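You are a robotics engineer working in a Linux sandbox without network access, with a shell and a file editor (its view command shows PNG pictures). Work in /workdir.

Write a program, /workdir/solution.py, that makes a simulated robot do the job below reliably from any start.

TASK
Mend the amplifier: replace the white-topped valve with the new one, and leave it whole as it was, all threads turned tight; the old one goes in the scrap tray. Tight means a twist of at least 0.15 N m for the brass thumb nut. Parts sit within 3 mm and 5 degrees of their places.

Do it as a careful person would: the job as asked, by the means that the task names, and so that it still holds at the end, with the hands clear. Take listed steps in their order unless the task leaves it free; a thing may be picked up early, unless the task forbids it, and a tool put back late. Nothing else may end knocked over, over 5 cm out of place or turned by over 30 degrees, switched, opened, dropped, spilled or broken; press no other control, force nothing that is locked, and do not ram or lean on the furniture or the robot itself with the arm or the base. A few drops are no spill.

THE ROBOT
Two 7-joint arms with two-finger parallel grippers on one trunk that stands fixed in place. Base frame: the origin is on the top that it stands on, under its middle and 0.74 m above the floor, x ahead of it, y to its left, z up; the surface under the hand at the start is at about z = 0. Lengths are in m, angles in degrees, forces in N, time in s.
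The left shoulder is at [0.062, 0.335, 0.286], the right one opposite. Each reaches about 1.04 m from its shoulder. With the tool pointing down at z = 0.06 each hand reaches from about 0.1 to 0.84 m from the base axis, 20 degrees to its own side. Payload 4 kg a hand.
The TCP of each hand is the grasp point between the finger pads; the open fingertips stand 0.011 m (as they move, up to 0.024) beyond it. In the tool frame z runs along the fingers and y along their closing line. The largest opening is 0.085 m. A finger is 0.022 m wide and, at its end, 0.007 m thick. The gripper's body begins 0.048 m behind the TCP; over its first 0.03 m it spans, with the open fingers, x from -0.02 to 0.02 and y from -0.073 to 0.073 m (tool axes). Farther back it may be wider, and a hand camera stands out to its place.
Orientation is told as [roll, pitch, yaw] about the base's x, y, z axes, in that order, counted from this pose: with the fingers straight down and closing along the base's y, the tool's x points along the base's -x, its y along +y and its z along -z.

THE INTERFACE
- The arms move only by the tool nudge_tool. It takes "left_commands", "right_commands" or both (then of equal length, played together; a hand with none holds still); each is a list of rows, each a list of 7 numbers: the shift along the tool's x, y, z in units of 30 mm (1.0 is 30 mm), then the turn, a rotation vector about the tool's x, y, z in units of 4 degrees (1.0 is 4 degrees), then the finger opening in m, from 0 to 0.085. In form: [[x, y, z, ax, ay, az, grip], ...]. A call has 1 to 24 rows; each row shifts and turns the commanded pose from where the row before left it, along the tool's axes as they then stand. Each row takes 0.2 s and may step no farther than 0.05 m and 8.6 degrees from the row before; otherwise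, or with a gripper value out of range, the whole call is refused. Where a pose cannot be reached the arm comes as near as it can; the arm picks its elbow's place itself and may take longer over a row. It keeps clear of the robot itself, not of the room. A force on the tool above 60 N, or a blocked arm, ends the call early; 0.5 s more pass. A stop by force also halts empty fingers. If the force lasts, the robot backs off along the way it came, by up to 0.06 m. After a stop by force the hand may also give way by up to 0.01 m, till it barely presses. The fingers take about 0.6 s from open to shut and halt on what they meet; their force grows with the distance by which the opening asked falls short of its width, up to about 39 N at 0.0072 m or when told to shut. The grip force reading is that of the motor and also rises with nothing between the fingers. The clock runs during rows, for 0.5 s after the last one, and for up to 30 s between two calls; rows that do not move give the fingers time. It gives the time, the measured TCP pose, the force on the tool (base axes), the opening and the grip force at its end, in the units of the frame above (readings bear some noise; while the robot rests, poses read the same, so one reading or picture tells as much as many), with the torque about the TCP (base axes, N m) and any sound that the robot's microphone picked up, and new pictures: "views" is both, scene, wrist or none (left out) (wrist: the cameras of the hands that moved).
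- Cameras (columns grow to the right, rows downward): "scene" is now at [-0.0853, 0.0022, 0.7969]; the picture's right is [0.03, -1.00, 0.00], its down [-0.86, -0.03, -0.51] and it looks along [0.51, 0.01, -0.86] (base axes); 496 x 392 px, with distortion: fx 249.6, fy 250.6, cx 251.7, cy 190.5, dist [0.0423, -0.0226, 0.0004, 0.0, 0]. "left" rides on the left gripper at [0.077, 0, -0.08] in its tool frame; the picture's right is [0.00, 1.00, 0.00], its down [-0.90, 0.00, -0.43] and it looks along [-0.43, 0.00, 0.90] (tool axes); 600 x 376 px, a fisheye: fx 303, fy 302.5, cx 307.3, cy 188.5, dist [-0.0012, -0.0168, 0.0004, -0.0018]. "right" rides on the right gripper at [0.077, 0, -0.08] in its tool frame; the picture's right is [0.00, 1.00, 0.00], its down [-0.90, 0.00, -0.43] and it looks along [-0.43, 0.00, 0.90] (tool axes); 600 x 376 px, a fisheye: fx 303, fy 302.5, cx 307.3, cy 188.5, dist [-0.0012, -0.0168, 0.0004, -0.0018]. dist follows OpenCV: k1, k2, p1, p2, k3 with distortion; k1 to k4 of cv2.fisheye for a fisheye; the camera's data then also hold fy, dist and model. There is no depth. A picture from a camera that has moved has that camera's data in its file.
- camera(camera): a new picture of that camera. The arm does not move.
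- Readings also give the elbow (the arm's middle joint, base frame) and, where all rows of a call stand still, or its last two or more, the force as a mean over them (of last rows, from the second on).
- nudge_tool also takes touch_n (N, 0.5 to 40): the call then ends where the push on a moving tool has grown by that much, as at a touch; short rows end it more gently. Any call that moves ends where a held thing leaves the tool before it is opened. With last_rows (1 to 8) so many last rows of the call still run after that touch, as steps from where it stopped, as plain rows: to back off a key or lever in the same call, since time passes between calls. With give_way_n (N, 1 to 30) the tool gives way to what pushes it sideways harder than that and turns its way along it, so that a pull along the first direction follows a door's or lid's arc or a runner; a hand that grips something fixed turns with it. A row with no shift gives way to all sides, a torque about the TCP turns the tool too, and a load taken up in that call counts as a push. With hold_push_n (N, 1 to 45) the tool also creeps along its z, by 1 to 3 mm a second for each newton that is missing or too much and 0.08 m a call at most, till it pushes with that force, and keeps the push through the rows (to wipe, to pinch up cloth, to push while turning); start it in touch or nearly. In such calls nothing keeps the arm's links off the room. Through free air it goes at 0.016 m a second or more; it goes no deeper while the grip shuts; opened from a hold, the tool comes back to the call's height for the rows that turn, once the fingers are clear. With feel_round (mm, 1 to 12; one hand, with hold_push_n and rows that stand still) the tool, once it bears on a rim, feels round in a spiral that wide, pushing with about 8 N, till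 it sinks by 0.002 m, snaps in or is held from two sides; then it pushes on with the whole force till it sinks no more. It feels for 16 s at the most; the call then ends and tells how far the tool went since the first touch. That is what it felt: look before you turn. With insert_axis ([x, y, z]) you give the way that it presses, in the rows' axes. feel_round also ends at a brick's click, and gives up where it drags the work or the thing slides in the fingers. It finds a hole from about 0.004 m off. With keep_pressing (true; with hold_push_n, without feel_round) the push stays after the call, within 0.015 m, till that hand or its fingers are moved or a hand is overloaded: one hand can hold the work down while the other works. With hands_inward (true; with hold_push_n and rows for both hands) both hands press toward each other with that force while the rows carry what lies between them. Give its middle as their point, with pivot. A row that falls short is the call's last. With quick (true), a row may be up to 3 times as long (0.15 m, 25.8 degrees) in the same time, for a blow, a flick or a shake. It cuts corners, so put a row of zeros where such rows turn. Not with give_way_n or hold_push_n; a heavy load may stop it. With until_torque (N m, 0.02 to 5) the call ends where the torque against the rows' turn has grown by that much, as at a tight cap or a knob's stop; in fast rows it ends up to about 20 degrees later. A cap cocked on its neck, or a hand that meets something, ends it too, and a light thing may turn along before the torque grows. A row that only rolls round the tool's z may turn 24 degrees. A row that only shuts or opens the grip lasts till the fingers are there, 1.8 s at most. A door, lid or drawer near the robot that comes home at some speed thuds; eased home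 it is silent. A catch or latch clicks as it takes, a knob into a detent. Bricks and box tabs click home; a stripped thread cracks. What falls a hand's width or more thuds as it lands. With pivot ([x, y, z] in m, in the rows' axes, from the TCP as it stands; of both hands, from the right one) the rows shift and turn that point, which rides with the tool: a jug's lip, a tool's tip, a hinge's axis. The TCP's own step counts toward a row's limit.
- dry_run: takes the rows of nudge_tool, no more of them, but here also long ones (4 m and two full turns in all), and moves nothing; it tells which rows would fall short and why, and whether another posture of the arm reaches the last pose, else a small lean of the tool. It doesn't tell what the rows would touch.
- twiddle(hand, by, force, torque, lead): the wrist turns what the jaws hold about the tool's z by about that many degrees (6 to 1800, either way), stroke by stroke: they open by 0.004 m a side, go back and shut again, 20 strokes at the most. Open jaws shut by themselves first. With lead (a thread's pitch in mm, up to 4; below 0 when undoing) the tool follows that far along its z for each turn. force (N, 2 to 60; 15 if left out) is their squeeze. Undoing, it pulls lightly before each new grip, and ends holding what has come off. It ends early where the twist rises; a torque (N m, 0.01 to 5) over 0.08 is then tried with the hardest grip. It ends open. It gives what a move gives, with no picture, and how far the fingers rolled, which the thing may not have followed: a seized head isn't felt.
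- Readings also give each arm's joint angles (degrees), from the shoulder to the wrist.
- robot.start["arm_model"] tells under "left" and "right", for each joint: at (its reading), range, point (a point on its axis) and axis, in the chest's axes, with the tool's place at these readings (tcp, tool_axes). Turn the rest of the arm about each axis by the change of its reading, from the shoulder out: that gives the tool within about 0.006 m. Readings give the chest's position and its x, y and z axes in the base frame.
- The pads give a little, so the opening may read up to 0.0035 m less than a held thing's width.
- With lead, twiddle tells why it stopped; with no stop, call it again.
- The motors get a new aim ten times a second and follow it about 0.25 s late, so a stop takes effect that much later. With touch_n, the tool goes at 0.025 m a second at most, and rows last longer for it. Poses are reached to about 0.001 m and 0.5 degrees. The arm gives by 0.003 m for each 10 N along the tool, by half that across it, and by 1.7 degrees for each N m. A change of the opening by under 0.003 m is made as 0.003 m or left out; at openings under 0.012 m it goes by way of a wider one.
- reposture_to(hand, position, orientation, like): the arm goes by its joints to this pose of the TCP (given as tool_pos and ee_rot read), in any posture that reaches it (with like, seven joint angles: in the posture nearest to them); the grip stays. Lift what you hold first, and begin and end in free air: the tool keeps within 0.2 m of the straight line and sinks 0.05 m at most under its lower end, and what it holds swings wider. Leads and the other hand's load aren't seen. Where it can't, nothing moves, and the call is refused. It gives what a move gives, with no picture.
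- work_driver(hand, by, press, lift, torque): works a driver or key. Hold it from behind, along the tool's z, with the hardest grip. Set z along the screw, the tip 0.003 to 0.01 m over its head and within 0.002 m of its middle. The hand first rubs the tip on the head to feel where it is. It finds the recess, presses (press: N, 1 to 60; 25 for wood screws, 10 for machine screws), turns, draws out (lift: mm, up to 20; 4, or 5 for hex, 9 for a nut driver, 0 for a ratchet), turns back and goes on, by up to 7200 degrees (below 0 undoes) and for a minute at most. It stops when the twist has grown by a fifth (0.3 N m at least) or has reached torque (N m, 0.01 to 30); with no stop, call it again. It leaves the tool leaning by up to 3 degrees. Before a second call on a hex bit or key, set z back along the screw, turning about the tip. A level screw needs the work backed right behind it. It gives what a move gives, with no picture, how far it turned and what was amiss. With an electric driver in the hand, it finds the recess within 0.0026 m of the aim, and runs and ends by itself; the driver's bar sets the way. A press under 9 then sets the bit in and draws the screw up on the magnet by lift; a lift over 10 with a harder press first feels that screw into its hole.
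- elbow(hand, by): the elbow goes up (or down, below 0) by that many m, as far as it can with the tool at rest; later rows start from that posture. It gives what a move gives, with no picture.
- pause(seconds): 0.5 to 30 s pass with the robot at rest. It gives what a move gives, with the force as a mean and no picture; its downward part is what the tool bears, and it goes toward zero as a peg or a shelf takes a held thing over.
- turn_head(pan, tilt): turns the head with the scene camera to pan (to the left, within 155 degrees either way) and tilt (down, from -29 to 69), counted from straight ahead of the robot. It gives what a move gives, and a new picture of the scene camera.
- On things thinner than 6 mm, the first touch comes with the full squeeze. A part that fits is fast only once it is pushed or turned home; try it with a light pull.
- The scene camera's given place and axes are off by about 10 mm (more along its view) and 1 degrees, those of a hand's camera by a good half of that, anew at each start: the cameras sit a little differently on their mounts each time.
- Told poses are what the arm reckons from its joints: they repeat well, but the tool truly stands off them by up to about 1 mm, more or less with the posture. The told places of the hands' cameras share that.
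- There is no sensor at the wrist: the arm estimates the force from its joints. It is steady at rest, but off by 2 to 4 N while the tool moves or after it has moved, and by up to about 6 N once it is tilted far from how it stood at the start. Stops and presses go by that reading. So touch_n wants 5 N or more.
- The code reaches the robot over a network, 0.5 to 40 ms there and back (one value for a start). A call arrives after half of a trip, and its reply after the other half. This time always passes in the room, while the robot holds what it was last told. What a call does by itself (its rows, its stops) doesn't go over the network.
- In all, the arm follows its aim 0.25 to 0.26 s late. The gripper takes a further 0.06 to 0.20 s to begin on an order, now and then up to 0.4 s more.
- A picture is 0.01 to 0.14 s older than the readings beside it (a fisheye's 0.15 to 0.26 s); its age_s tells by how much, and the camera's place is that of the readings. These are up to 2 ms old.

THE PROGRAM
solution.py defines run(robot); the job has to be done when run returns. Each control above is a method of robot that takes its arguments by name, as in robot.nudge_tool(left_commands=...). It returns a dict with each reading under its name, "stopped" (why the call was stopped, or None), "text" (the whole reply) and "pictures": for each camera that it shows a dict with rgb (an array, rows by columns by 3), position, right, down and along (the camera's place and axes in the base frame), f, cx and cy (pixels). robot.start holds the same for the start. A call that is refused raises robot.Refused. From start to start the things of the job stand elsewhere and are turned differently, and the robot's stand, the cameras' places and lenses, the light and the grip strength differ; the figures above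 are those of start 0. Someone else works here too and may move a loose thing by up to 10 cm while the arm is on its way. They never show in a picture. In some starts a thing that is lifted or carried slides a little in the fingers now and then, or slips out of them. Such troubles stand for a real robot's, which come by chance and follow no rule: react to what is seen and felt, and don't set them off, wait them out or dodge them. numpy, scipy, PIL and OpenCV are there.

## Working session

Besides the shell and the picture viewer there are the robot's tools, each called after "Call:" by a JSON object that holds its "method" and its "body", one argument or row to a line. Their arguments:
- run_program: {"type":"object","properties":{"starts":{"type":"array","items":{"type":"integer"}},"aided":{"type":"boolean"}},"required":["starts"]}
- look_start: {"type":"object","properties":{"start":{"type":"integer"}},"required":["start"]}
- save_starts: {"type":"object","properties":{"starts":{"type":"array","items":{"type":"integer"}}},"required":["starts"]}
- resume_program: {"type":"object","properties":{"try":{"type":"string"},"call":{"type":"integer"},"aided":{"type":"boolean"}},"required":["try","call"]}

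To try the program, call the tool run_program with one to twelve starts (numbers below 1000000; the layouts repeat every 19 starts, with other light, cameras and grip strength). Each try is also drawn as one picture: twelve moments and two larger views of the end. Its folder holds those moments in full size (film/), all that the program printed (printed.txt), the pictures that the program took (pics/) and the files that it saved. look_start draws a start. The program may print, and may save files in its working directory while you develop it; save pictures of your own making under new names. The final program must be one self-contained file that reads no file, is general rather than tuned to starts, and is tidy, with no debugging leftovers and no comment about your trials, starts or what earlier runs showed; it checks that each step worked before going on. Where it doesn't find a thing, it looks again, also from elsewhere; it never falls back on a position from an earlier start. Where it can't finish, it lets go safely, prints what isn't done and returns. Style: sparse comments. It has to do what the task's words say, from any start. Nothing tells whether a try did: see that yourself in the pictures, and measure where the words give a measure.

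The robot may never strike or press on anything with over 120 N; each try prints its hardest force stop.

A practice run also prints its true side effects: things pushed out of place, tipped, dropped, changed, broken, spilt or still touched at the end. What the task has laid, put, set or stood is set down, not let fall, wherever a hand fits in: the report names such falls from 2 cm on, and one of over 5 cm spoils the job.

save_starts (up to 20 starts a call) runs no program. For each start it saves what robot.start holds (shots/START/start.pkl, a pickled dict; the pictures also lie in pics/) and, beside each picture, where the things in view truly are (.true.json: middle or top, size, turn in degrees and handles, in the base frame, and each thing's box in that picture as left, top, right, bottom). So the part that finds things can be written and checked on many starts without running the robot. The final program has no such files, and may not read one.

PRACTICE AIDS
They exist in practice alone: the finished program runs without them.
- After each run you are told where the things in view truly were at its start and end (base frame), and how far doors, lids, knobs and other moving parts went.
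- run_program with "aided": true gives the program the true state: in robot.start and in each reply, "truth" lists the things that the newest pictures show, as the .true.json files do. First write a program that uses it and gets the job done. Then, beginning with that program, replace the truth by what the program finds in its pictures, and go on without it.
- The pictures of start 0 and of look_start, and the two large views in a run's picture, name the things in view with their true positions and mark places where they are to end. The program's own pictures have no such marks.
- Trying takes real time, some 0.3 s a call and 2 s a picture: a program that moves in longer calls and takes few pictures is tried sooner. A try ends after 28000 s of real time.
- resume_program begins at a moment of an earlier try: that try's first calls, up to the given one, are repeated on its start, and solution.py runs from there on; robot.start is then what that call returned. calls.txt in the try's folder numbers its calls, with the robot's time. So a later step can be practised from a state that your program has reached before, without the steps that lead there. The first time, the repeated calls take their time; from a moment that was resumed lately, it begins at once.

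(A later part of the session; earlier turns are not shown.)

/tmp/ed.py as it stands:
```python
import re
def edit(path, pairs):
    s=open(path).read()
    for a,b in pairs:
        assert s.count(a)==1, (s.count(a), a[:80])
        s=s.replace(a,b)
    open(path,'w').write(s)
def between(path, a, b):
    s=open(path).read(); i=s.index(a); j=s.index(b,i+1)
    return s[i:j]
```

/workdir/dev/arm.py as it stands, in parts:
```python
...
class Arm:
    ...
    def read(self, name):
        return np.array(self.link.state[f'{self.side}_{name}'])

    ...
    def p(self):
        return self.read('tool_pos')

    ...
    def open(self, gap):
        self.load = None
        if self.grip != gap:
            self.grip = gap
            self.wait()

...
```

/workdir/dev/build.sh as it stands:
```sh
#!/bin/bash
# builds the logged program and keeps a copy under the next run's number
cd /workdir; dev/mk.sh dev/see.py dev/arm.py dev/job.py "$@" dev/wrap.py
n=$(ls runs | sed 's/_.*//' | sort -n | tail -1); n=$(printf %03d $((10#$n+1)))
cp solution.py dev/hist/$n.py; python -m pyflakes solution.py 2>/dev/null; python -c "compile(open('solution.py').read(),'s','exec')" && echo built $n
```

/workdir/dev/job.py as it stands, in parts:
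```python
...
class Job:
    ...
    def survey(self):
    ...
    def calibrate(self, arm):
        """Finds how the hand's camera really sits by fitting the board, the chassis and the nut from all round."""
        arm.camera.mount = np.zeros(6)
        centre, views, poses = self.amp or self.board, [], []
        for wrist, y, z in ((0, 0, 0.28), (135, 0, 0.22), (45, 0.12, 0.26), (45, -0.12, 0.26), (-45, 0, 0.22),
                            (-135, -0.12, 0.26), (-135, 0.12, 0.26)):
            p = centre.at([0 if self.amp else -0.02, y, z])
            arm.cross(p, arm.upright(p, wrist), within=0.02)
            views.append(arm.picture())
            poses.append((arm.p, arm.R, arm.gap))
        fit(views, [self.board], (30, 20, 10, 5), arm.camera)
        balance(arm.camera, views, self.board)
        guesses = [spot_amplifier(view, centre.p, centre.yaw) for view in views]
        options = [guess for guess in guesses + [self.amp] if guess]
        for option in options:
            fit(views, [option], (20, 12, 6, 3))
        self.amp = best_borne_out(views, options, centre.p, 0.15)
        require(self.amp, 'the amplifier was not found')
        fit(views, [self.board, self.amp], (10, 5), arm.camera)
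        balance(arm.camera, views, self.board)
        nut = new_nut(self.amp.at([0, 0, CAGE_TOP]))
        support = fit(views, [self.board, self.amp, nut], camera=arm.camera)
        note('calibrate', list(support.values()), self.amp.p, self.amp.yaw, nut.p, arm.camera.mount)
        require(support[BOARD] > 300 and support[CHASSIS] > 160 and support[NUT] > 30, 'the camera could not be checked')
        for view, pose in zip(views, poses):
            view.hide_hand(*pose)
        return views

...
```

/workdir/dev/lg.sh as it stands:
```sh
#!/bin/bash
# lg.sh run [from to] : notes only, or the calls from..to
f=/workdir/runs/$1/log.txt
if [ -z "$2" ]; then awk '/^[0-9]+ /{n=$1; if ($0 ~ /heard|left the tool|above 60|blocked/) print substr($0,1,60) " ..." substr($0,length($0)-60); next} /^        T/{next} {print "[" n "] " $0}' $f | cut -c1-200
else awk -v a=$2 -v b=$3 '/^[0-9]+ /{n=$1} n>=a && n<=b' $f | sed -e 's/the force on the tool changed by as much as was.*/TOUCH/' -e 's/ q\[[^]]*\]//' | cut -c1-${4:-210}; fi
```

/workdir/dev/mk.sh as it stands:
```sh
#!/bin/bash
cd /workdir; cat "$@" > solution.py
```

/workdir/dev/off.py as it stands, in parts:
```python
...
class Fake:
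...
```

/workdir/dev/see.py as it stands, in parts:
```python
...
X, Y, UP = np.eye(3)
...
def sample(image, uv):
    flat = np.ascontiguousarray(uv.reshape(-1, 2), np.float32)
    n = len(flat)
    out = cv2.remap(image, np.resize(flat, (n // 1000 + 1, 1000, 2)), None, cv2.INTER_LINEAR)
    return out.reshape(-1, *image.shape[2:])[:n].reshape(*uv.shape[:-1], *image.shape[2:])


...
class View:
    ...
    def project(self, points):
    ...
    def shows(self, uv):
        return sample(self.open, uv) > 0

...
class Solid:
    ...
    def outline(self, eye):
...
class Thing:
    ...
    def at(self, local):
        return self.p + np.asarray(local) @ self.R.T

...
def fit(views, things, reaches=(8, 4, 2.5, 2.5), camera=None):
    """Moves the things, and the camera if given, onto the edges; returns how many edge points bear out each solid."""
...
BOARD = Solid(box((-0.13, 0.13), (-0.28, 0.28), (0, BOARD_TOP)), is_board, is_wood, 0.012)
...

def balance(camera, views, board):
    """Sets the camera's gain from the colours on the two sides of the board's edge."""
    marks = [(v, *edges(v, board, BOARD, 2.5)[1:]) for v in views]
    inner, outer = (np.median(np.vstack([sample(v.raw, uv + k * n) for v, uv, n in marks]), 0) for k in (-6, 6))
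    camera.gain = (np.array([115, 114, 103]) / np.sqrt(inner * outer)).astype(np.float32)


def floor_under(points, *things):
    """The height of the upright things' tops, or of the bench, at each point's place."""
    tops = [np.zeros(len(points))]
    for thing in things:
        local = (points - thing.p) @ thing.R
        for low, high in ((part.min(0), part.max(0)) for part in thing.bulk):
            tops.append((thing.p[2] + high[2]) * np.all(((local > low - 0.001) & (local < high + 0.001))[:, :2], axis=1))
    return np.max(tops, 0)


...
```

```bash
cd /workdir && python - <<'E'
exec(open('/tmp/ed.py').read())
old=between('dev/see.py','def balance(','def floor_under')
edit('dev/see.py',[(old,'''def balance(camera, views, board, band):
    """Sets the camera's gain from the colours that far inside and outside the board's edge."""
    def colour(out):
        ring = board.at(BOARD.outline(UP)[0] * (1 + out * (X + Y) / BOARD.vertices.max(0)))
        uvs = [(view, view.project(ring)) for view in views]
        return np.median(np.vstack([sample(view.raw, uv)[view.shows(uv)] for view, uv in uvs]), 0)

    camera.gain = np.float32([111.5, 110, 98.5]) / np.sqrt(colour(-band) * colour(band))


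''')])
edit('dev/job.py',[("""        fit(views, [self.board], (30, 20, 10, 5), arm.camera)
        balance(arm.camera, views, self.board)
""","""        balance(arm.camera, views, self.board, 0.025)
        fit(views, [self.board], (30, 20, 10, 5), arm.camera)
        balance(arm.camera, views, self.board, 0.006)
"""),("""        fit(views, [self.board, self.amp], (10, 5), arm.camera)
        balance(arm.camera, views, self.board)
""","""        fit(views, [self.board, self.amp], (10, 5), arm.camera)
""")])
E
cat > /tmp/t5.py <<'E'
exec(open('/workdir/dev/rp.py').read())
for run in sys.argv[1:]:
    run=run.split('/')[-1]; got=[]
    note=lambda *a:got.append(a)
    j=Job(Fake(run))
    try: j.survey(); r='ok'
    except End: r='end'
    except Trouble as e: r=str(e)
    print(run,r,[a[1] for a in got if a[0]=='calibrate'],j.amp and j.amp.p[:2].round(4),list(j.loose),j.left.camera.gain.dtype,flush=True)
E
(python /tmp/t5.py runs/101_* runs/100_start16[0-5] > /tmp/o1 2>&1 &  python /tmp/t5.py runs/099_* runs/100_start16[6-8] runs/100_start15* > /tmp/o2 2>&1; wait); cat /tmp/o1 /tmp/o2
```

```text
101_start169 ok [[599, 399, 6, 115], [611, 448, 6, 144]] [ 0.3209 -0.0101] ['tray', 'new valve'] float32
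101_start170 ok [[596, 456, 0, 165], [569, 407, 20, 147]] [ 0.2214 -0.0091] ['tray', 'new valve'] float32
101_start171 ok [[620, 409, 0, 138], [595, 402, 21, 145]] [ 0.321  -0.0101] ['tray', 'new valve'] float32
101_start172 ok [[540, 400, 3, 135], [584, 367, 18, 130]] [0.3196 0.0908] ['tray', 'new valve'] float32
101_start173 ok [[556, 417, 24, 117], [582, 399, 20, 130]] [0.2717 0.0402] ['tray', 'new valve'] float32
101_start174 ok [[547, 394, 0, 161], [541, 390, 20, 147]] [ 0.2214 -0.0111] ['tray', 'new valve'] float32
101_start175 ok [[650, 456, 18, 158], [611, 459, 21, 147]] [ 0.3201 -0.0104] ['tray', 'new valve'] float32
101_start176 ok [[623, 447, 20, 166], [615, 445, 21, 146]] [ 0.3224 -0.01  ] ['tray', 'new valve'] float32
101_start177 ok [[560, 348, 18, 133], [556, 391, 9, 139]] [ 0.2212 -0.0092] ['tray', 'new valve'] float32
101_start178 ok [[554, 491, 0, 142], [580, 460, 22, 145]] [0.2698 0.0405] ['tray', 'new valve'] float32
101_start179 ok [[575, 414, 24, 122], [585, 417, 23, 138]] [0.272  0.0407] ['tray', 'new valve'] float32
101_start184 ok [[556, 394, 23, 118], [528, 413, 21, 143]] [ 0.2704 -0.1099] ['tray', 'new valve'] float32
100_start160 ok [[556, 395, 4, 157], [576, 450, 4, 144]] [0.2703 0.04  ] ['tray', 'new valve'] float32
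100_start161 ok [[607, 484, 0, 179], [563, 432, 16, 175]] [ 0.221  -0.0092] ['tray', 'new valve'] float32
100_start162 ok [[554, 363, 17, 140], [583, 412, 14, 137]] [0.2711 0.04  ] ['tray', 'new valve'] float32
100_start163 ok [[606, 429, 5, 137], [557, 377, 5, 153]] [ 0.271  -0.0595] ['tray', 'new valve'] float32
100_start164 ok [[592, 413, 20, 172], [556, 389, 18, 158]] [ 0.221  -0.0093] ['tray', 'new valve'] float32
100_start165 ok [[601, 430, 2, 131], [518, 363, 11, 124]] [ 0.2712 -0.1102] ['tray', 'new valve'] float32
099_start145 ok [[493, 401, 9, 137], [547, 420, 7, 136]] [ 0.2221 -0.0103] ['tray', 'new valve'] float32
099_start146 ok [[585, 404, 18, 154], [533, 376, 6, 122]] [ 0.2718 -0.1104] ['tray', 'new valve'] float32
mismatch 6 nudge_tool pause
099_start147 end [] None [] float32
099_start148 ok [[525, 315, 21, 128], [592, 420, 20, 134]] [0.271 0.04 ] ['tray', 'new valve'] float32
099_start149 ok [[539, 380, 0, 127], [560, 372, 20, 96]] [0.2721 0.0406] ['tray', 'new valve'] float32
099_start150 ok [[617, 429, 12, 148], [596, 445, 8, 150]] [ 0.3212 -0.0093] ['tray', 'new valve'] float32
099_start151 ok [[606, 526, 0, 172], [559, 427, 19, 138]] [ 0.2213 -0.0097] ['tray', 'new valve'] float32
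099_start152 ok [[598, 412, 21, 141], [587, 403, 20, 124]] [ 0.3209 -0.0113] ['tray', 'new valve'] float32
099_start153 ok [[548, 377, 19, 122], [586, 397, 19, 135]] [0.3218 0.0899] ['tray', 'new valve'] float32
099_start154 ok [[569, 412, 0, 146], [587, 431, 20, 93]] [0.2716 0.0405] ['tray', 'new valve'] float32
099_start155 ok [[550, 402, 11, 127], [533, 385, 0, 132]] [ 0.2224 -0.0099] ['tray', 'new valve'] float32
099_start156 ok [[623, 467, 4, 147], [608, 472, 12, 150]] [ 0.3207 -0.0094] ['tray', 'new valve'] float32
100_start166 ok [[593, 444, 1, 156], [565, 401, 7, 147]] [0.2715 0.0414] ['tray', 'new valve'] float32
100_start167 ok [[579, 443, 21, 187], [602, 458, 19, 150]] [0.2715 0.0394] ['tray', 'new valve'] float32
100_start168 ok [[566, 451, 0, 127], [581, 432, 4, 107]] [0.2705 0.0401] ['tray', 'new valve'] float32
100_start157 ok [[597, 355, 20, 108], [584, 378, 12, 103]] [ 0.3201 -0.0091] ['tray', 'new valve'] float32
100_start158 ok [[579, 415, 9, 168], [567, 411, 19, 164]] [ 0.2228 -0.0106] ['tray', 'new valve'] float32
100_start159 ok [[582, 472, 0, 150], [568, 407, 22, 165]] [0.2701 0.0405] ['tray', 'new valve'] float32
```

```bash
cd /workdir && dev/build.sh && python dev/stats.py 101
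```

```text
built 102
amp still              n= 11 min 0.49 (101_start175:421) 10% 0.50 med 0.54 max 0.60 (101_start184:408)
behind stands          n= 11 min 0.01 (101_start171:179) 10% 0.01 med 0.01 max 0.03 (101_start170:155)
cage share             n= 26 min 0.58 (101_start171:333) 10% 0.60 med 0.68 max 0.73 (101_start179:345)
cage slotted           n= 26 min 2.65 (101_start169:319) 10% 2.76 med 2.94 max 3.20 (101_start177:150)
cal board              n= 28 min 528.00 (101_start184:50) 10% 540.00 med 569.00 max 650.00 (101_start175:26)
cal chassis            n= 28 min 345.00 (101_start177:25) 10% 391.00 med 411.00 max 496.00 (101_start178:25)
cal nut                n= 28 min 116.00 (101_start169:26) 10% 118.00 med 141.00 max 166.00 (101_start176:25)
close share cage       n= 11 min 0.23 (101_start179:357) 10% 0.30 med 0.36 max 0.47 (101_start176:352)
close share nut        n= 19 min 0.00 (101_start170:363) 10% 0.58 med 1.00 max 1.00 (101_start184:438)
close share tray       n= 11 min 0.37 (101_start171:223) 10% 0.42 med 0.63 max 0.77 (101_start184:250)
close shift cage       n= 11 min 0.14 (101_start176:352) 10% 0.22 med 0.85 max 3.23 (101_start179:357)
close shift nut        n= 19 min 0.00 (101_start170:363) 10% 0.73 med 1.70 max 2.28 (101_start175:455)
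close shift tray       n= 11 min 2.14 (101_start171:223) 10% 2.16 med 2.53 max 2.97 (101_start175:266)
dark in tray           n= 11 min 1.00 (101_start169:207) 10% 1.00 med 1.00 max 1.00 (101_start184:255)
dome ratio             n= 11 min 3.28 (101_start179:156) 10% 3.37 med 3.55 max 4.67 (101_start170:155)
dome white             n= 11 min 154.63 (101_start171:179) 10% 155.89 med 172.85 max 225.16 (101_start184:205)
held support           n= 33 min 146.00 (101_start184:320) 10% 232.00 med 321.00 max 362.00 (101_start171:202)
lid off                n= 22 min 1.31 (101_start174:121) 10% 1.46 med 1.71 max 2.34 (101_start171:368)
lid share              n= 22 min 0.59 (101_start176:372) 10% 0.71 med 0.77 max 0.86 (101_start176:122)
nut off                n= 19 min 0.00 (101_start169:356) 10% 0.00 med 0.00 max 0.01 (101_start184:140)
nut on                 n= 24 min 0.74 (101_start171:425) 10% 0.79 med 0.88 max 0.97 (101_start178:58)
nut out                n= 11 min 0.00 (101_start169:437) 10% 0.00 med 0.00 max 0.02 (101_start170:413)
ridge held             n= 33 min 69.14 (101_start171:294) 10% 73.46 med 105.14 max 137.49 (101_start170:249)
ridge seated           n= 32 min 25.00 (101_start177:295) 10% 48.34 med 75.29 max 158.09 (101_start184:345)
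share amp              n=113 min 0.26 (101_start169:59) 10% 0.30 med 0.37 max 0.48 (101_start176:283)
share cage             n= 26 min 0.57 (101_start171:333) 10% 0.61 med 0.67 max 0.72 (101_start184:199)
share new valve        n= 11 min 0.40 (101_start173:215) 10% 0.43 med 0.50 max 0.63 (101_start176:210)
share nut              n= 19 min 0.73 (101_start175:138) 10% 1.00 med 1.00 max 1.02 (101_start184:146)
share tray             n= 11 min 0.66 (101_start175:259) 10% 0.66 med 0.79 max 0.91 (101_start184:243)
top level new valve    n= 33 min 16.74 (101_start171:240) 10% 28.00 med 54.76 max 134.58 (101_start178:277)
```

Call:
{"method": "run_program", "body": {
  "starts": [172,180,181,182,183,185,186,187,188,189,190,191],
  "aided": true
}}

```text
start 172: the program ran to its end; ended at 956 s after 442 calls; force stops 0; side effects: none; picture: runs/102_start172/film.png
truly, at the start (base frame, m): black valve cage middle [0.321, 0.09, 0.105], turned -90.0 degrees; valve middle [0.321, 0.124, 0.097], turned -90.0 degrees; valve middle [0.269, -0.175, 0.025], turned 51.0 degrees; brass thumb nut middle [0.321, 0.09, 0.152], turned -90.0 degrees; white-topped valve middle [0.321, 0.056, 0.097], turned -90.0 degrees; scrap tray top [0.285, 0.295, 0.013], turned -90.0 degrees; valve amplifier middle [0.349, 0.09, 0.084], turned -90.0 degrees; blue parts board middle [0.345, 0.09, 0.013], turned -90.0 degrees; amplifier leaflet middle [0.607, 0.081, 0.133], turned -92.0 degrees; scrap tray middle [0.285, 0.295, 0.021], turned -90.0 degrees
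truly, at the end (base frame, m): black valve cage middle [0.321, 0.091, 0.105], turned -90.0 degrees; valve middle [0.321, 0.124, 0.097], turned -90.0 degrees; valve middle [0.321, 0.056, 0.097], turned -89.0 degrees; brass thumb nut middle [0.321, 0.09, 0.151], turned 112.0 degrees; white-topped valve middle [0.288, 0.295, 0.028], turned 16.0 degrees; scrap tray top [0.285, 0.295, 0.013], turned -90.0 degrees; valve amplifier middle [0.349, 0.09, 0.084], turned -90.0 degrees; blue parts board middle [0.345, 0.09, 0.013], turned -90.0 degrees; scrap tray middle [0.285, 0.295, 0.021], turned -90.0 degrees; amplifier leaflet middle [0.607, 0.081, 0.133], turned -92.0 degrees
refit_cage: the fingers met something beside the cage
Done.

start 180: the program ran to its end; ended at 1006 s after 472 calls; force stops 0; side effects: none; picture: runs/102_start180/film.png
truly, at the start (base frame, m): black valve cage middle [0.221, -0.01, 0.105], turned -90.0 degrees; valve middle [0.221, 0.024, 0.097], turned -90.0 degrees; valve middle [0.26, -0.344, 0.015], turned 156.0 degrees; brass thumb nut middle [0.221, -0.01, 0.152], turned -90.0 degrees; white-topped valve middle [0.221, -0.044, 0.097], turned -90.0 degrees; scrap tray top [0.185, 0.195, 0.013], turned -90.0 degrees; valve amplifier middle [0.249, -0.01, 0.084], turned -90.0 degrees; amplifier leaflet middle [0.509, -0.086, 0.133], turned -90.0 degrees; scrap tray middle [0.185, 0.195, 0.021], turned -90.0 degrees; blue parts board middle [0.245, -0.01, 0.013], turned -90.0 degrees
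truly, at the end (base frame, m): black valve cage middle [0.222, -0.01, 0.105], turned -91.0 degrees; valve middle [0.222, 0.024, 0.097], turned -90.0 degrees; valve middle [0.222, -0.044, 0.097], turned -88.0 degrees; brass thumb nut middle [0.222, -0.01, 0.151], turned 90.0 degrees; white-topped valve middle [0.182, 0.195, 0.028], turned 4.0 degrees; scrap tray top [0.185, 0.195, 0.013], turned -90.0 degrees; valve amplifier middle [0.25, -0.01, 0.084], turned -90.0 degrees; blue parts board middle [0.246, -0.01, 0.013], turned -90.0 degrees; scrap tray middle [0.185, 0.195, 0.021], turned -90.0 degrees; amplifier leaflet middle [0.509, -0.086, 0.133], turned -90.0 degrees
fit_new_valve: the new valve slipped out of the left hand
Done.

start 181: the program ran to its end; ended at 885 s after 403 calls; force stops 0; side effects: none; picture: runs/102_start181/film.png
truly, at the start (base frame, m): black valve cage middle [0.271, 0.04, 0.105], turned -90.0 degrees; valve middle [0.271, 0.074, 0.097], turned -90.0 degrees; valve middle [0.173, -0.228, 0.024], turned 177.0 degrees; brass thumb nut middle [0.271, 0.04, 0.152], turned -90.0 degrees; white-topped valve middle [0.271, 0.006, 0.097], turned -90.0 degrees; scrap tray top [0.235, 0.245, 0.013], turned -90.0 degrees; valve amplifier middle [0.299, 0.04, 0.084], turned -90.0 degrees; amplifier leaflet middle [0.549, -0.001, 0.133], turned -87.0 degrees; scrap tray middle [0.235, 0.245, 0.021], turned -90.0 degrees; blue parts board middle [0.295, 0.04, 0.013], turned -90.0 degrees
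truly, at the end (base frame, m): black valve cage middle [0.272, 0.039, 0.105], turned -90.0 degrees; valve middle [0.271, 0.074, 0.097], turned -90.0 degrees; valve middle [0.271, 0.006, 0.097], turned -90.0 degrees; brass thumb nut middle [0.271, 0.04, 0.151], turned 104.0 degrees; white-topped valve middle [0.231, 0.244, 0.028], turned 4.0 degrees; scrap tray top [0.235, 0.245, 0.013], turned -90.0 degrees; valve amplifier middle [0.299, 0.04, 0.084], turned -90.0 degrees; blue parts board middle [0.295, 0.04, 0.013], turned -90.0 degrees; amplifier leaflet middle [0.549, -0.001, 0.133], turned -87.0 degrees; scrap tray middle [0.235, 0.245, 0.021], turned -90.0 degrees
Done.

start 182: the program ran to its end; ended at 928 s after 426 calls; force stops 0; side effects: none; picture: runs/102_start182/film.png
truly, at the start (base frame, m): black valve cage middle [0.271, -0.06, 0.105], turned -90.0 degrees; valve middle [0.271, -0.026, 0.097], turned -90.0 degrees; valve middle [0.276, -0.253, 0.025], turned 117.0 degrees; brass thumb nut middle [0.271, -0.06, 0.152], turned -90.0 degrees; white-topped valve middle [0.271, -0.094, 0.097], turned -90.0 degrees; scrap tray top [0.235, 0.145, 0.013], turned -90.0 degrees; valve amplifier middle [0.299, -0.06, 0.084], turned -90.0 degrees; amplifier leaflet middle [0.555, -0.045, 0.133], turned -87.0 degrees; scrap tray middle [0.235, 0.145, 0.021], turned -90.0 degrees; blue parts board middle [0.295, -0.06, 0.013], turned -90.0 degrees
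truly, at the end (base frame, m): black valve cage middle [0.271, -0.06, 0.105], turned -90.0 degrees; valve middle [0.271, -0.026, 0.097], turned -90.0 degrees; valve middle [0.271, -0.094, 0.097], turned -91.0 degrees; brass thumb nut middle [0.271, -0.06, 0.151], turned 36.0 degrees; white-topped valve middle [0.236, 0.145, 0.028], turned 15.0 degrees; scrap tray top [0.235, 0.145, 0.013], turned -90.0 degrees; valve amplifier middle [0.299, -0.06, 0.084], turned -90.0 degrees; blue parts board middle [0.295, -0.06, 0.013], turned -90.0 degrees; amplifier leaflet middle [0.555, -0.045, 0.133], turned -87.0 degrees; scrap tray middle [0.235, 0.145, 0.021], turned -90.0 degrees
refit_nut: the nut is not where it was
Done.

start 183: the program ran to its end; ended at 1012 s after 479 calls; force stops 0; side effects: none; picture: runs/102_start183/film.png
truly, at the start (base frame, m): black valve cage middle [0.221, -0.01, 0.105], turned -90.0 degrees; valve middle [0.221, 0.024, 0.097], turned -90.0 degrees; valve middle [0.232, -0.226, 0.025], turned -133.0 degrees; brass thumb nut middle [0.221, -0.01, 0.152], turned -90.0 degrees; white-topped valve middle [0.221, -0.044, 0.097], turned -90.0 degrees; scrap tray top [0.185, 0.195, 0.013], turned -90.0 degrees; amplifier leaflet middle [0.507, 0.023, 0.133], turned -90.0 degrees; valve amplifier middle [0.249, -0.01, 0.084], turned -90.0 degrees; scrap tray middle [0.185, 0.195, 0.021], turned -90.0 degrees; blue parts board middle [0.245, -0.01, 0.013], turned -90.0 degrees
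truly, at the end (base frame, m): black valve cage middle [0.222, -0.01, 0.105], turned -90.0 degrees; valve middle [0.221, 0.024, 0.097], turned -90.0 degrees; valve middle [0.221, -0.044, 0.097], turned -90.0 degrees; brass thumb nut middle [0.221, -0.01, 0.151], turned 99.0 degrees; white-topped valve middle [0.185, 0.194, 0.028], turned 16.0 degrees; scrap tray top [0.185, 0.195, 0.013], turned -90.0 degrees; valve amplifier middle [0.249, -0.01, 0.084], turned -90.0 degrees; blue parts board middle [0.245, -0.01, 0.013], turned -90.0 degrees; scrap tray middle [0.185, 0.195, 0.021], turned -90.0 degrees; amplifier leaflet middle [0.507, 0.023, 0.133], turned -90.0 degrees
fit_new_valve: the right hand shut to 0.0336 m instead of 0.0287 m
refit_nut: the nut slipped out of the left hand
Done.

start 185: the program ran to its end; ended at 910 s after 407 calls; force stops 0; side effects: none; picture: runs/102_start185/film.png
truly, at the start (base frame, m): black valve cage middle [0.271, 0.04, 0.105], turned -90.0 degrees; valve middle [0.271, 0.074, 0.097], turned -90.0 degrees; valve middle [0.304, -0.22, 0.025], turned 3.0 degrees; brass thumb nut middle [0.271, 0.04, 0.152], turned -90.0 degrees; white-topped valve middle [0.271, 0.006, 0.097], turned -90.0 degrees; scrap tray top [0.235, 0.245, 0.013], turned -90.0 degrees; valve amplifier middle [0.299, 0.04, 0.084], turned -90.0 degrees; amplifier leaflet middle [0.539, 0.105, 0.133], turned -90.0 degrees; scrap tray middle [0.235, 0.245, 0.021], turned -90.0 degrees; blue parts board middle [0.295, 0.04, 0.013], turned -90.0 degrees
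truly, at the end (base frame, m): black valve cage middle [0.27, 0.041, 0.105], turned -90.0 degrees; valve middle [0.271, 0.074, 0.097], turned -90.0 degrees; valve middle [0.271, 0.006, 0.097], turned -89.0 degrees; brass thumb nut middle [0.271, 0.04, 0.151], turned 91.0 degrees; white-topped valve middle [0.234, 0.244, 0.028], turned 16.0 degrees; scrap tray top [0.235, 0.245, 0.013], turned -90.0 degrees; valve amplifier middle [0.299, 0.04, 0.084], turned -90.0 degrees; blue parts board middle [0.295, 0.04, 0.013], turned -90.0 degrees; amplifier leaflet middle [0.539, 0.105, 0.133], turned -90.0 degrees; scrap tray middle [0.235, 0.245, 0.021], turned -90.0 degrees
Done.

start 186: the program ran to its end; ended at 902 s after 413 calls; force stops 0; side effects: none; picture: runs/102_start186/film.png
truly, at the start (base frame, m): black valve cage middle [0.271, 0.04, 0.105], turned -90.0 degrees; valve middle [0.271, 0.074, 0.097], turned -90.0 degrees; valve middle [0.305, -0.219, 0.025], turned 87.0 degrees; brass thumb nut middle [0.271, 0.04, 0.152], turned -90.0 degrees; white-topped valve middle [0.271, 0.006, 0.097], turned -90.0 degrees; scrap tray top [0.235, 0.245, 0.013], turned -90.0 degrees; valve amplifier middle [0.299, 0.04, 0.084], turned -90.0 degrees; amplifier leaflet middle [0.553, 0.093, 0.133], turned -91.0 degrees; blue parts board middle [0.295, 0.04, 0.013], turned -90.0 degrees; scrap tray middle [0.235, 0.245, 0.021], turned -90.0 degrees
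truly, at the end (base frame, m): black valve cage middle [0.271, 0.041, 0.105], turned -89.0 degrees; valve middle [0.271, 0.074, 0.097], turned -90.0 degrees; valve middle [0.271, 0.006, 0.097], turned -89.0 degrees; brass thumb nut middle [0.271, 0.04, 0.151], turned 97.0 degrees; white-topped valve middle [0.235, 0.245, 0.028], turned 16.0 degrees; scrap tray top [0.235, 0.245, 0.013], turned -90.0 degrees; valve amplifier middle [0.299, 0.04, 0.084], turned -90.0 degrees; blue parts board middle [0.295, 0.04, 0.013], turned -90.0 degrees; scrap tray middle [0.235, 0.245, 0.021], turned -90.0 degrees; amplifier leaflet middle [0.553, 0.093, 0.133], turned -91.0 degrees
Done.

start 187: the program ran to its end; ended at 1148 s after 564 calls; force stops 0; side effects: none; picture: runs/102_start187/film.png
truly, at the start (base frame, m): black valve cage middle [0.271, 0.04, 0.105], turned -90.0 degrees; valve middle [0.271, 0.074, 0.097], turned -90.0 degrees; valve middle [0.253, -0.228, 0.024], turned 56.0 degrees; brass thumb nut middle [0.271, 0.04, 0.152], turned -90.0 degrees; white-topped valve middle [0.271, 0.006, 0.097], turned -90.0 degrees; scrap tray top [0.235, 0.245, 0.013], turned -90.0 degrees; valve amplifier middle [0.299, 0.04, 0.084], turned -90.0 degrees; amplifier leaflet middle [0.551, 0.06, 0.133], turned -89.0 degrees; blue parts board middle [0.295, 0.04, 0.013], turned -90.0 degrees; scrap tray middle [0.235, 0.245, 0.021], turned -90.0 degrees
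truly, at the end (base frame, m): black valve cage middle [0.27, 0.041, 0.105], turned -90.0 degrees; valve middle [0.271, 0.074, 0.097], turned -90.0 degrees; valve middle [0.271, 0.006, 0.097], turned -90.0 degrees; brass thumb nut middle [0.271, 0.04, 0.151], turned -165.0 degrees; white-topped valve middle [0.235, 0.243, 0.028], turned 16.0 degrees; scrap tray top [0.235, 0.245, 0.013], turned -90.0 degrees; valve amplifier middle [0.299, 0.04, 0.084], turned -90.0 degrees; blue parts board middle [0.295, 0.04, 0.013], turned -90.0 degrees; amplifier leaflet middle [0.551, 0.06, 0.133], turned -89.0 degrees; scrap tray middle [0.235, 0.245, 0.021], turned -90.0 degrees
fit_new_valve: the hands met
square_new_valve: the new valve does not stay in line with its mark
refit_nut: the nut is not where it was
refit_nut: the nut slipped out of the left hand
Done.

start 188: the program ran to its end; ended at 902 s after 414 calls; force stops 0; side effects: none; picture: runs/102_start188/film.png
truly, at the start (base frame, m): black valve cage middle [0.321, -0.01, 0.105], turned -90.0 degrees; valve middle [0.321, 0.024, 0.097], turned -90.0 degrees; valve middle [0.186, -0.245, 0.015], turned 157.0 degrees; brass thumb nut middle [0.321, -0.01, 0.152], turned -90.0 degrees; white-topped valve middle [0.321, -0.044, 0.097], turned -90.0 degrees; scrap tray top [0.285, 0.195, 0.013], turned -90.0 degrees; valve amplifier middle [0.349, -0.01, 0.084], turned -90.0 degrees; amplifier leaflet middle [0.596, -0.003, 0.133], turned -89.0 degrees; scrap tray middle [0.285, 0.195, 0.021], turned -90.0 degrees; blue parts board middle [0.345, -0.01, 0.013], turned -90.0 degrees
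truly, at the end (base frame, m): black valve cage middle [0.321, -0.011, 0.105], turned -90.0 degrees; valve middle [0.321, 0.024, 0.097], turned -90.0 degrees; valve middle [0.321, -0.044, 0.097], turned -89.0 degrees; brass thumb nut middle [0.321, -0.01, 0.151], turned 94.0 degrees; white-topped valve middle [0.286, 0.194, 0.028], turned 16.0 degrees; scrap tray top [0.285, 0.195, 0.013], turned -90.0 degrees; valve amplifier middle [0.349, -0.01, 0.084], turned -90.0 degrees; blue parts board middle [0.345, -0.01, 0.013], turned -90.0 degrees; amplifier leaflet middle [0.596, -0.003, 0.133], turned -89.0 degrees; scrap tray middle [0.285, 0.195, 0.021], turned -90.0 degrees
Done.

start 189: the program ran to its end; ended at 904 s after 407 calls; force stops 0; side effects: none; picture: runs/102_start189/film.png
truly, at the start (base frame, m): black valve cage middle [0.221, -0.01, 0.105], turned -90.0 degrees; valve middle [0.221, 0.024, 0.097], turned -90.0 degrees; valve middle [0.248, -0.221, 0.025], turned 68.0 degrees; brass thumb nut middle [0.221, -0.01, 0.152], turned -90.0 degrees; white-topped valve middle [0.221, -0.044, 0.097], turned -90.0 degrees; scrap tray top [0.185, 0.195, 0.013], turned -90.0 degrees; amplifier leaflet middle [0.49, -0.036, 0.133], turned -91.0 degrees; valve amplifier middle [0.249, -0.01, 0.084], turned -90.0 degrees; scrap tray middle [0.185, 0.195, 0.021], turned -90.0 degrees; blue parts board middle [0.245, -0.01, 0.013], turned -90.0 degrees
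truly, at the end (base frame, m): black valve cage middle [0.221, -0.01, 0.105], turned -89.0 degrees; valve middle [0.221, 0.024, 0.097], turned -90.0 degrees; valve middle [0.221, -0.044, 0.097], turned -90.0 degrees; brass thumb nut middle [0.221, -0.01, 0.151], turned 94.0 degrees; white-topped valve middle [0.184, 0.196, 0.028], turned 16.0 degrees; scrap tray top [0.185, 0.195, 0.013], turned -90.0 degrees; valve amplifier middle [0.249, -0.01, 0.084], turned -90.0 degrees; blue parts board middle [0.245, -0.01, 0.013], turned -90.0 degrees; amplifier leaflet middle [0.49, -0.036, 0.133], turned -91.0 degrees; scrap tray middle [0.185, 0.195, 0.021], turned -90.0 degrees
Done.

start 190: the program ran to its end; ended at 1093 s after 516 calls; force stops 0; side effects: none; picture: runs/102_start190/film.png
truly, at the start (base frame, m): black valve cage middle [0.321, -0.01, 0.105], turned -90.0 degrees; valve middle [0.321, 0.024, 0.097], turned -90.0 degrees; valve middle [0.323, -0.226, 0.025], turned 68.0 degrees; brass thumb nut middle [0.321, -0.01, 0.152], turned -90.0 degrees; white-topped valve middle [0.321, -0.044, 0.097], turned -90.0 degrees; scrap tray top [0.285, 0.195, 0.013], turned -90.0 degrees; valve amplifier middle [0.349, -0.01, 0.084], turned -90.0 degrees; amplifier leaflet middle [0.6, -0.034, 0.133], turned -88.0 degrees; scrap tray middle [0.285, 0.195, 0.021], turned -90.0 degrees; blue parts board middle [0.345, -0.01, 0.013], turned -90.0 degrees
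truly, at the end (base frame, m): black valve cage middle [0.321, -0.01, 0.105], turned -90.0 degrees; valve middle [0.321, 0.024, 0.097], turned -90.0 degrees; valve middle [0.321, -0.044, 0.097], turned -88.0 degrees; brass thumb nut middle [0.321, -0.01, 0.151], turned 139.0 degrees; white-topped valve middle [0.283, 0.194, 0.028], turned 16.0 degrees; scrap tray top [0.285, 0.195, 0.013], turned -90.0 degrees; valve amplifier middle [0.349, -0.01, 0.084], turned -90.0 degrees; blue parts board middle [0.345, -0.01, 0.013], turned -90.0 degrees; amplifier leaflet middle [0.6, -0.034, 0.133], turned -88.0 degrees; scrap tray middle [0.285, 0.195, 0.021], turned -90.0 degrees
remove_cage: the cage slipped out of the left hand
refit_nut: the nut slipped out of the left hand
refit_nut: the nut does not go onto the stud
refit_nut: the nut slipped out of the left hand
Done.

start 191: the program ran to its end; ended at 980 s after 453 calls; force stops 0; side effects: none; picture: runs/102_start191/film.png
truly, at the start (base frame, m): black valve cage middle [0.321, 0.09, 0.105], turned -90.0 degrees; valve middle [0.321, 0.124, 0.097], turned -90.0 degrees; valve middle [0.269, -0.175, 0.025], turned 51.0 degrees; brass thumb nut middle [0.321, 0.09, 0.152], turned -90.0 degrees; white-topped valve middle [0.321, 0.056, 0.097], turned -90.0 degrees; scrap tray top [0.285, 0.295, 0.013], turned -90.0 degrees; amplifier leaflet middle [0.607, 0.081, 0.133], turned -92.0 degrees; valve amplifier middle [0.349, 0.09, 0.084], turned -90.0 degrees; scrap tray middle [0.285, 0.295, 0.021], turned -90.0 degrees; blue parts board middle [0.345, 0.09, 0.013], turned -90.0 degrees
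truly, at the end (base frame, m): black valve cage middle [0.321, 0.091, 0.105], turned -90.0 degrees; valve middle [0.321, 0.124, 0.097], turned -90.0 degrees; valve middle [0.321, 0.056, 0.097], turned -89.0 degrees; brass thumb nut middle [0.321, 0.09, 0.151], turned 90.0 degrees; white-topped valve middle [0.285, 0.297, 0.028], turned 16.0 degrees; scrap tray top [0.285, 0.295, 0.013], turned -90.0 degrees; valve amplifier middle [0.349, 0.09, 0.084], turned -90.0 degrees; blue parts board middle [0.345, 0.09, 0.013], turned -90.0 degrees; amplifier leaflet middle [0.607, 0.081, 0.133], turned -92.0 degrees; scrap tray middle [0.285, 0.295, 0.021], turned -90.0 degrees
fit_new_valve: the new valve slipped out of the left hand
refit_nut: the nut slipped out of the left hand
Done.
```

```bash
cd /workdir && for r in 187; do dev/lg.sh 102_start$r | grep -v "^\[[0-9]*\] \(best\|amp \|lid\|calibrate\|upright\|cage \)" | sed -n 14,90p | cut -c1-170; done
```

```text
[194] found tray [0.2337 0.2451 0.0165] 0.3023586449593424 0.0 [0.2337 0.2469 0.0165 0.7447]
[201] close [ 0.0014 -0.002   0.    ] -0.46891562899188777 0.5777777777777777
[206] dark in tray 1.0
[213] valve spots [0.89, 0.78]
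[213] top level new valve 48.78338050842285
[213] found new valve [ 0.2524 -0.2289  0.0247] -22.91879693829108 -22.918796938291077 [  0.252   -0.2298   0.0246 -23.8939]
[223] valve spots [0.98]
[223] top level new valve 52.44810485839844
[223] valve (array([ 0.2517, -0.2283,  0.0247]), np.float64(-22.51802706446999))
[241] TROUBLE the hands met
[254] free spot 0.0109544005 [ 0.0182 -0.1917  0.009 ]
[271] valve spots [0.76, 0.92]
[271] top level new valve 29.545047124226887
[271] found new valve [ 0.2851 -0.1533  0.0247] 93.00744131536274 93.00744131536274 [  0.2872  -0.15     0.0387 -55.8927]
[276] valve spots [0.86]
[276] top level new valve 22.8125106493632
[276] valve (array([ 0.2848, -0.1527,  0.0247]), np.float64(92.79992864808847))
[303] ridge [104.4816 -98.3663]
[303] held [0.0006 0.0008 0.065 ] [-0.003  -0.0162 -0.9999] 75.08256691437097 -98.36632558327278 [340, 88] [ 0.3304 -0.0065  0.2672]
[303] off -96.5510097125948
[328] ridge [119.7595  77.7874]
[328] held [ 0.0015 -0.0004  0.0665] [-0.0127  0.0069 -0.9999] -11.866630214249843 77.78735171174787 [350, 78] [ 0.3299 -0.0073  0.2662]
[328] off 0.3418609996317059
345 649.1 fit_new_valve.insert.wait R10 {'hold_push_n': 25}  ...] F[-6.0,-4.3,26.0] g28.1 q[53,26,-7,111,4,44,29] heard: snap
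[353] ridge [87.6792 11.0231]
[353] ridge [62.6039 -0.1905]
[353] key error 11.023136554931796 -0.19049316460569798
[368] ridge [86.9378  6.548 ]
[368] ridge [60.848 -0.477]
[368] key error 6.548043207585295 -0.4770000792717042
[385] ridge [103.5915   2.9248]
[385] ridge [62.5804 -0.7497]
[385] key error 2.9248304598196455 -0.7496694293751602
[396] TROUBLE the new valve does not stay in line with its mark
[401] ridge [83.7318 -0.9031]
[401] ridge [48.3257 -1.0737]
[401] key error -0.9031396718403357 -1.0737200929577284
[417] found cage [0.3751 0.2393 0.049 ] -0.08609190052350879 0.0 [   0.3749    0.2391    0.049  -179.9314]
[432] close [0.     0.0007 0.    ] -1.0344152438278678 0.359375
[458] nut [0.2697 0.04   0.1498] 0.0 0.0
[464] found nut [ 0.3424 -0.1508  0.0155] 0.0 0.0 [ 0.3436 -0.1505  0.0155  0.    ]
[472] close [0. 0. 0.] 0.0 0.0
[472] TROUBLE the nut is not where it was
[481] nut [0.2695 0.0402 0.1498] 0.0 0.0
[493] found nut [ 0.266  -0.1404  0.0155] 0.0 0.0 [ 0.3424 -0.1508  0.0155  0.    ]
[499] close [-0.0007 -0.0003  0.    ] 0.0 1.0
501 883.5 look_round.cross.rise.move L9  [265.7,-139.7,227.9 ...ing left the tool; the commanded pose is now the measured one
[501] TROUBLE the nut slipped out of the left hand
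[509] nut [0.2695 0.0402 0.1498] 0.0 0.0
[515] found nut [ 0.2653 -0.1378  0.0155] 0.0 0.0 [ 0.2654 -0.1396  0.2075 -0.    ]
[521] close [0.0009 0.0012 0.    ] 0.0 0.9743589743589743
[553] nut out 0
[563] nut [0.2694 0.0401 0.1457] 0.5769230769230769 0.8461538461538461
[564] cpu 49.142777518
```

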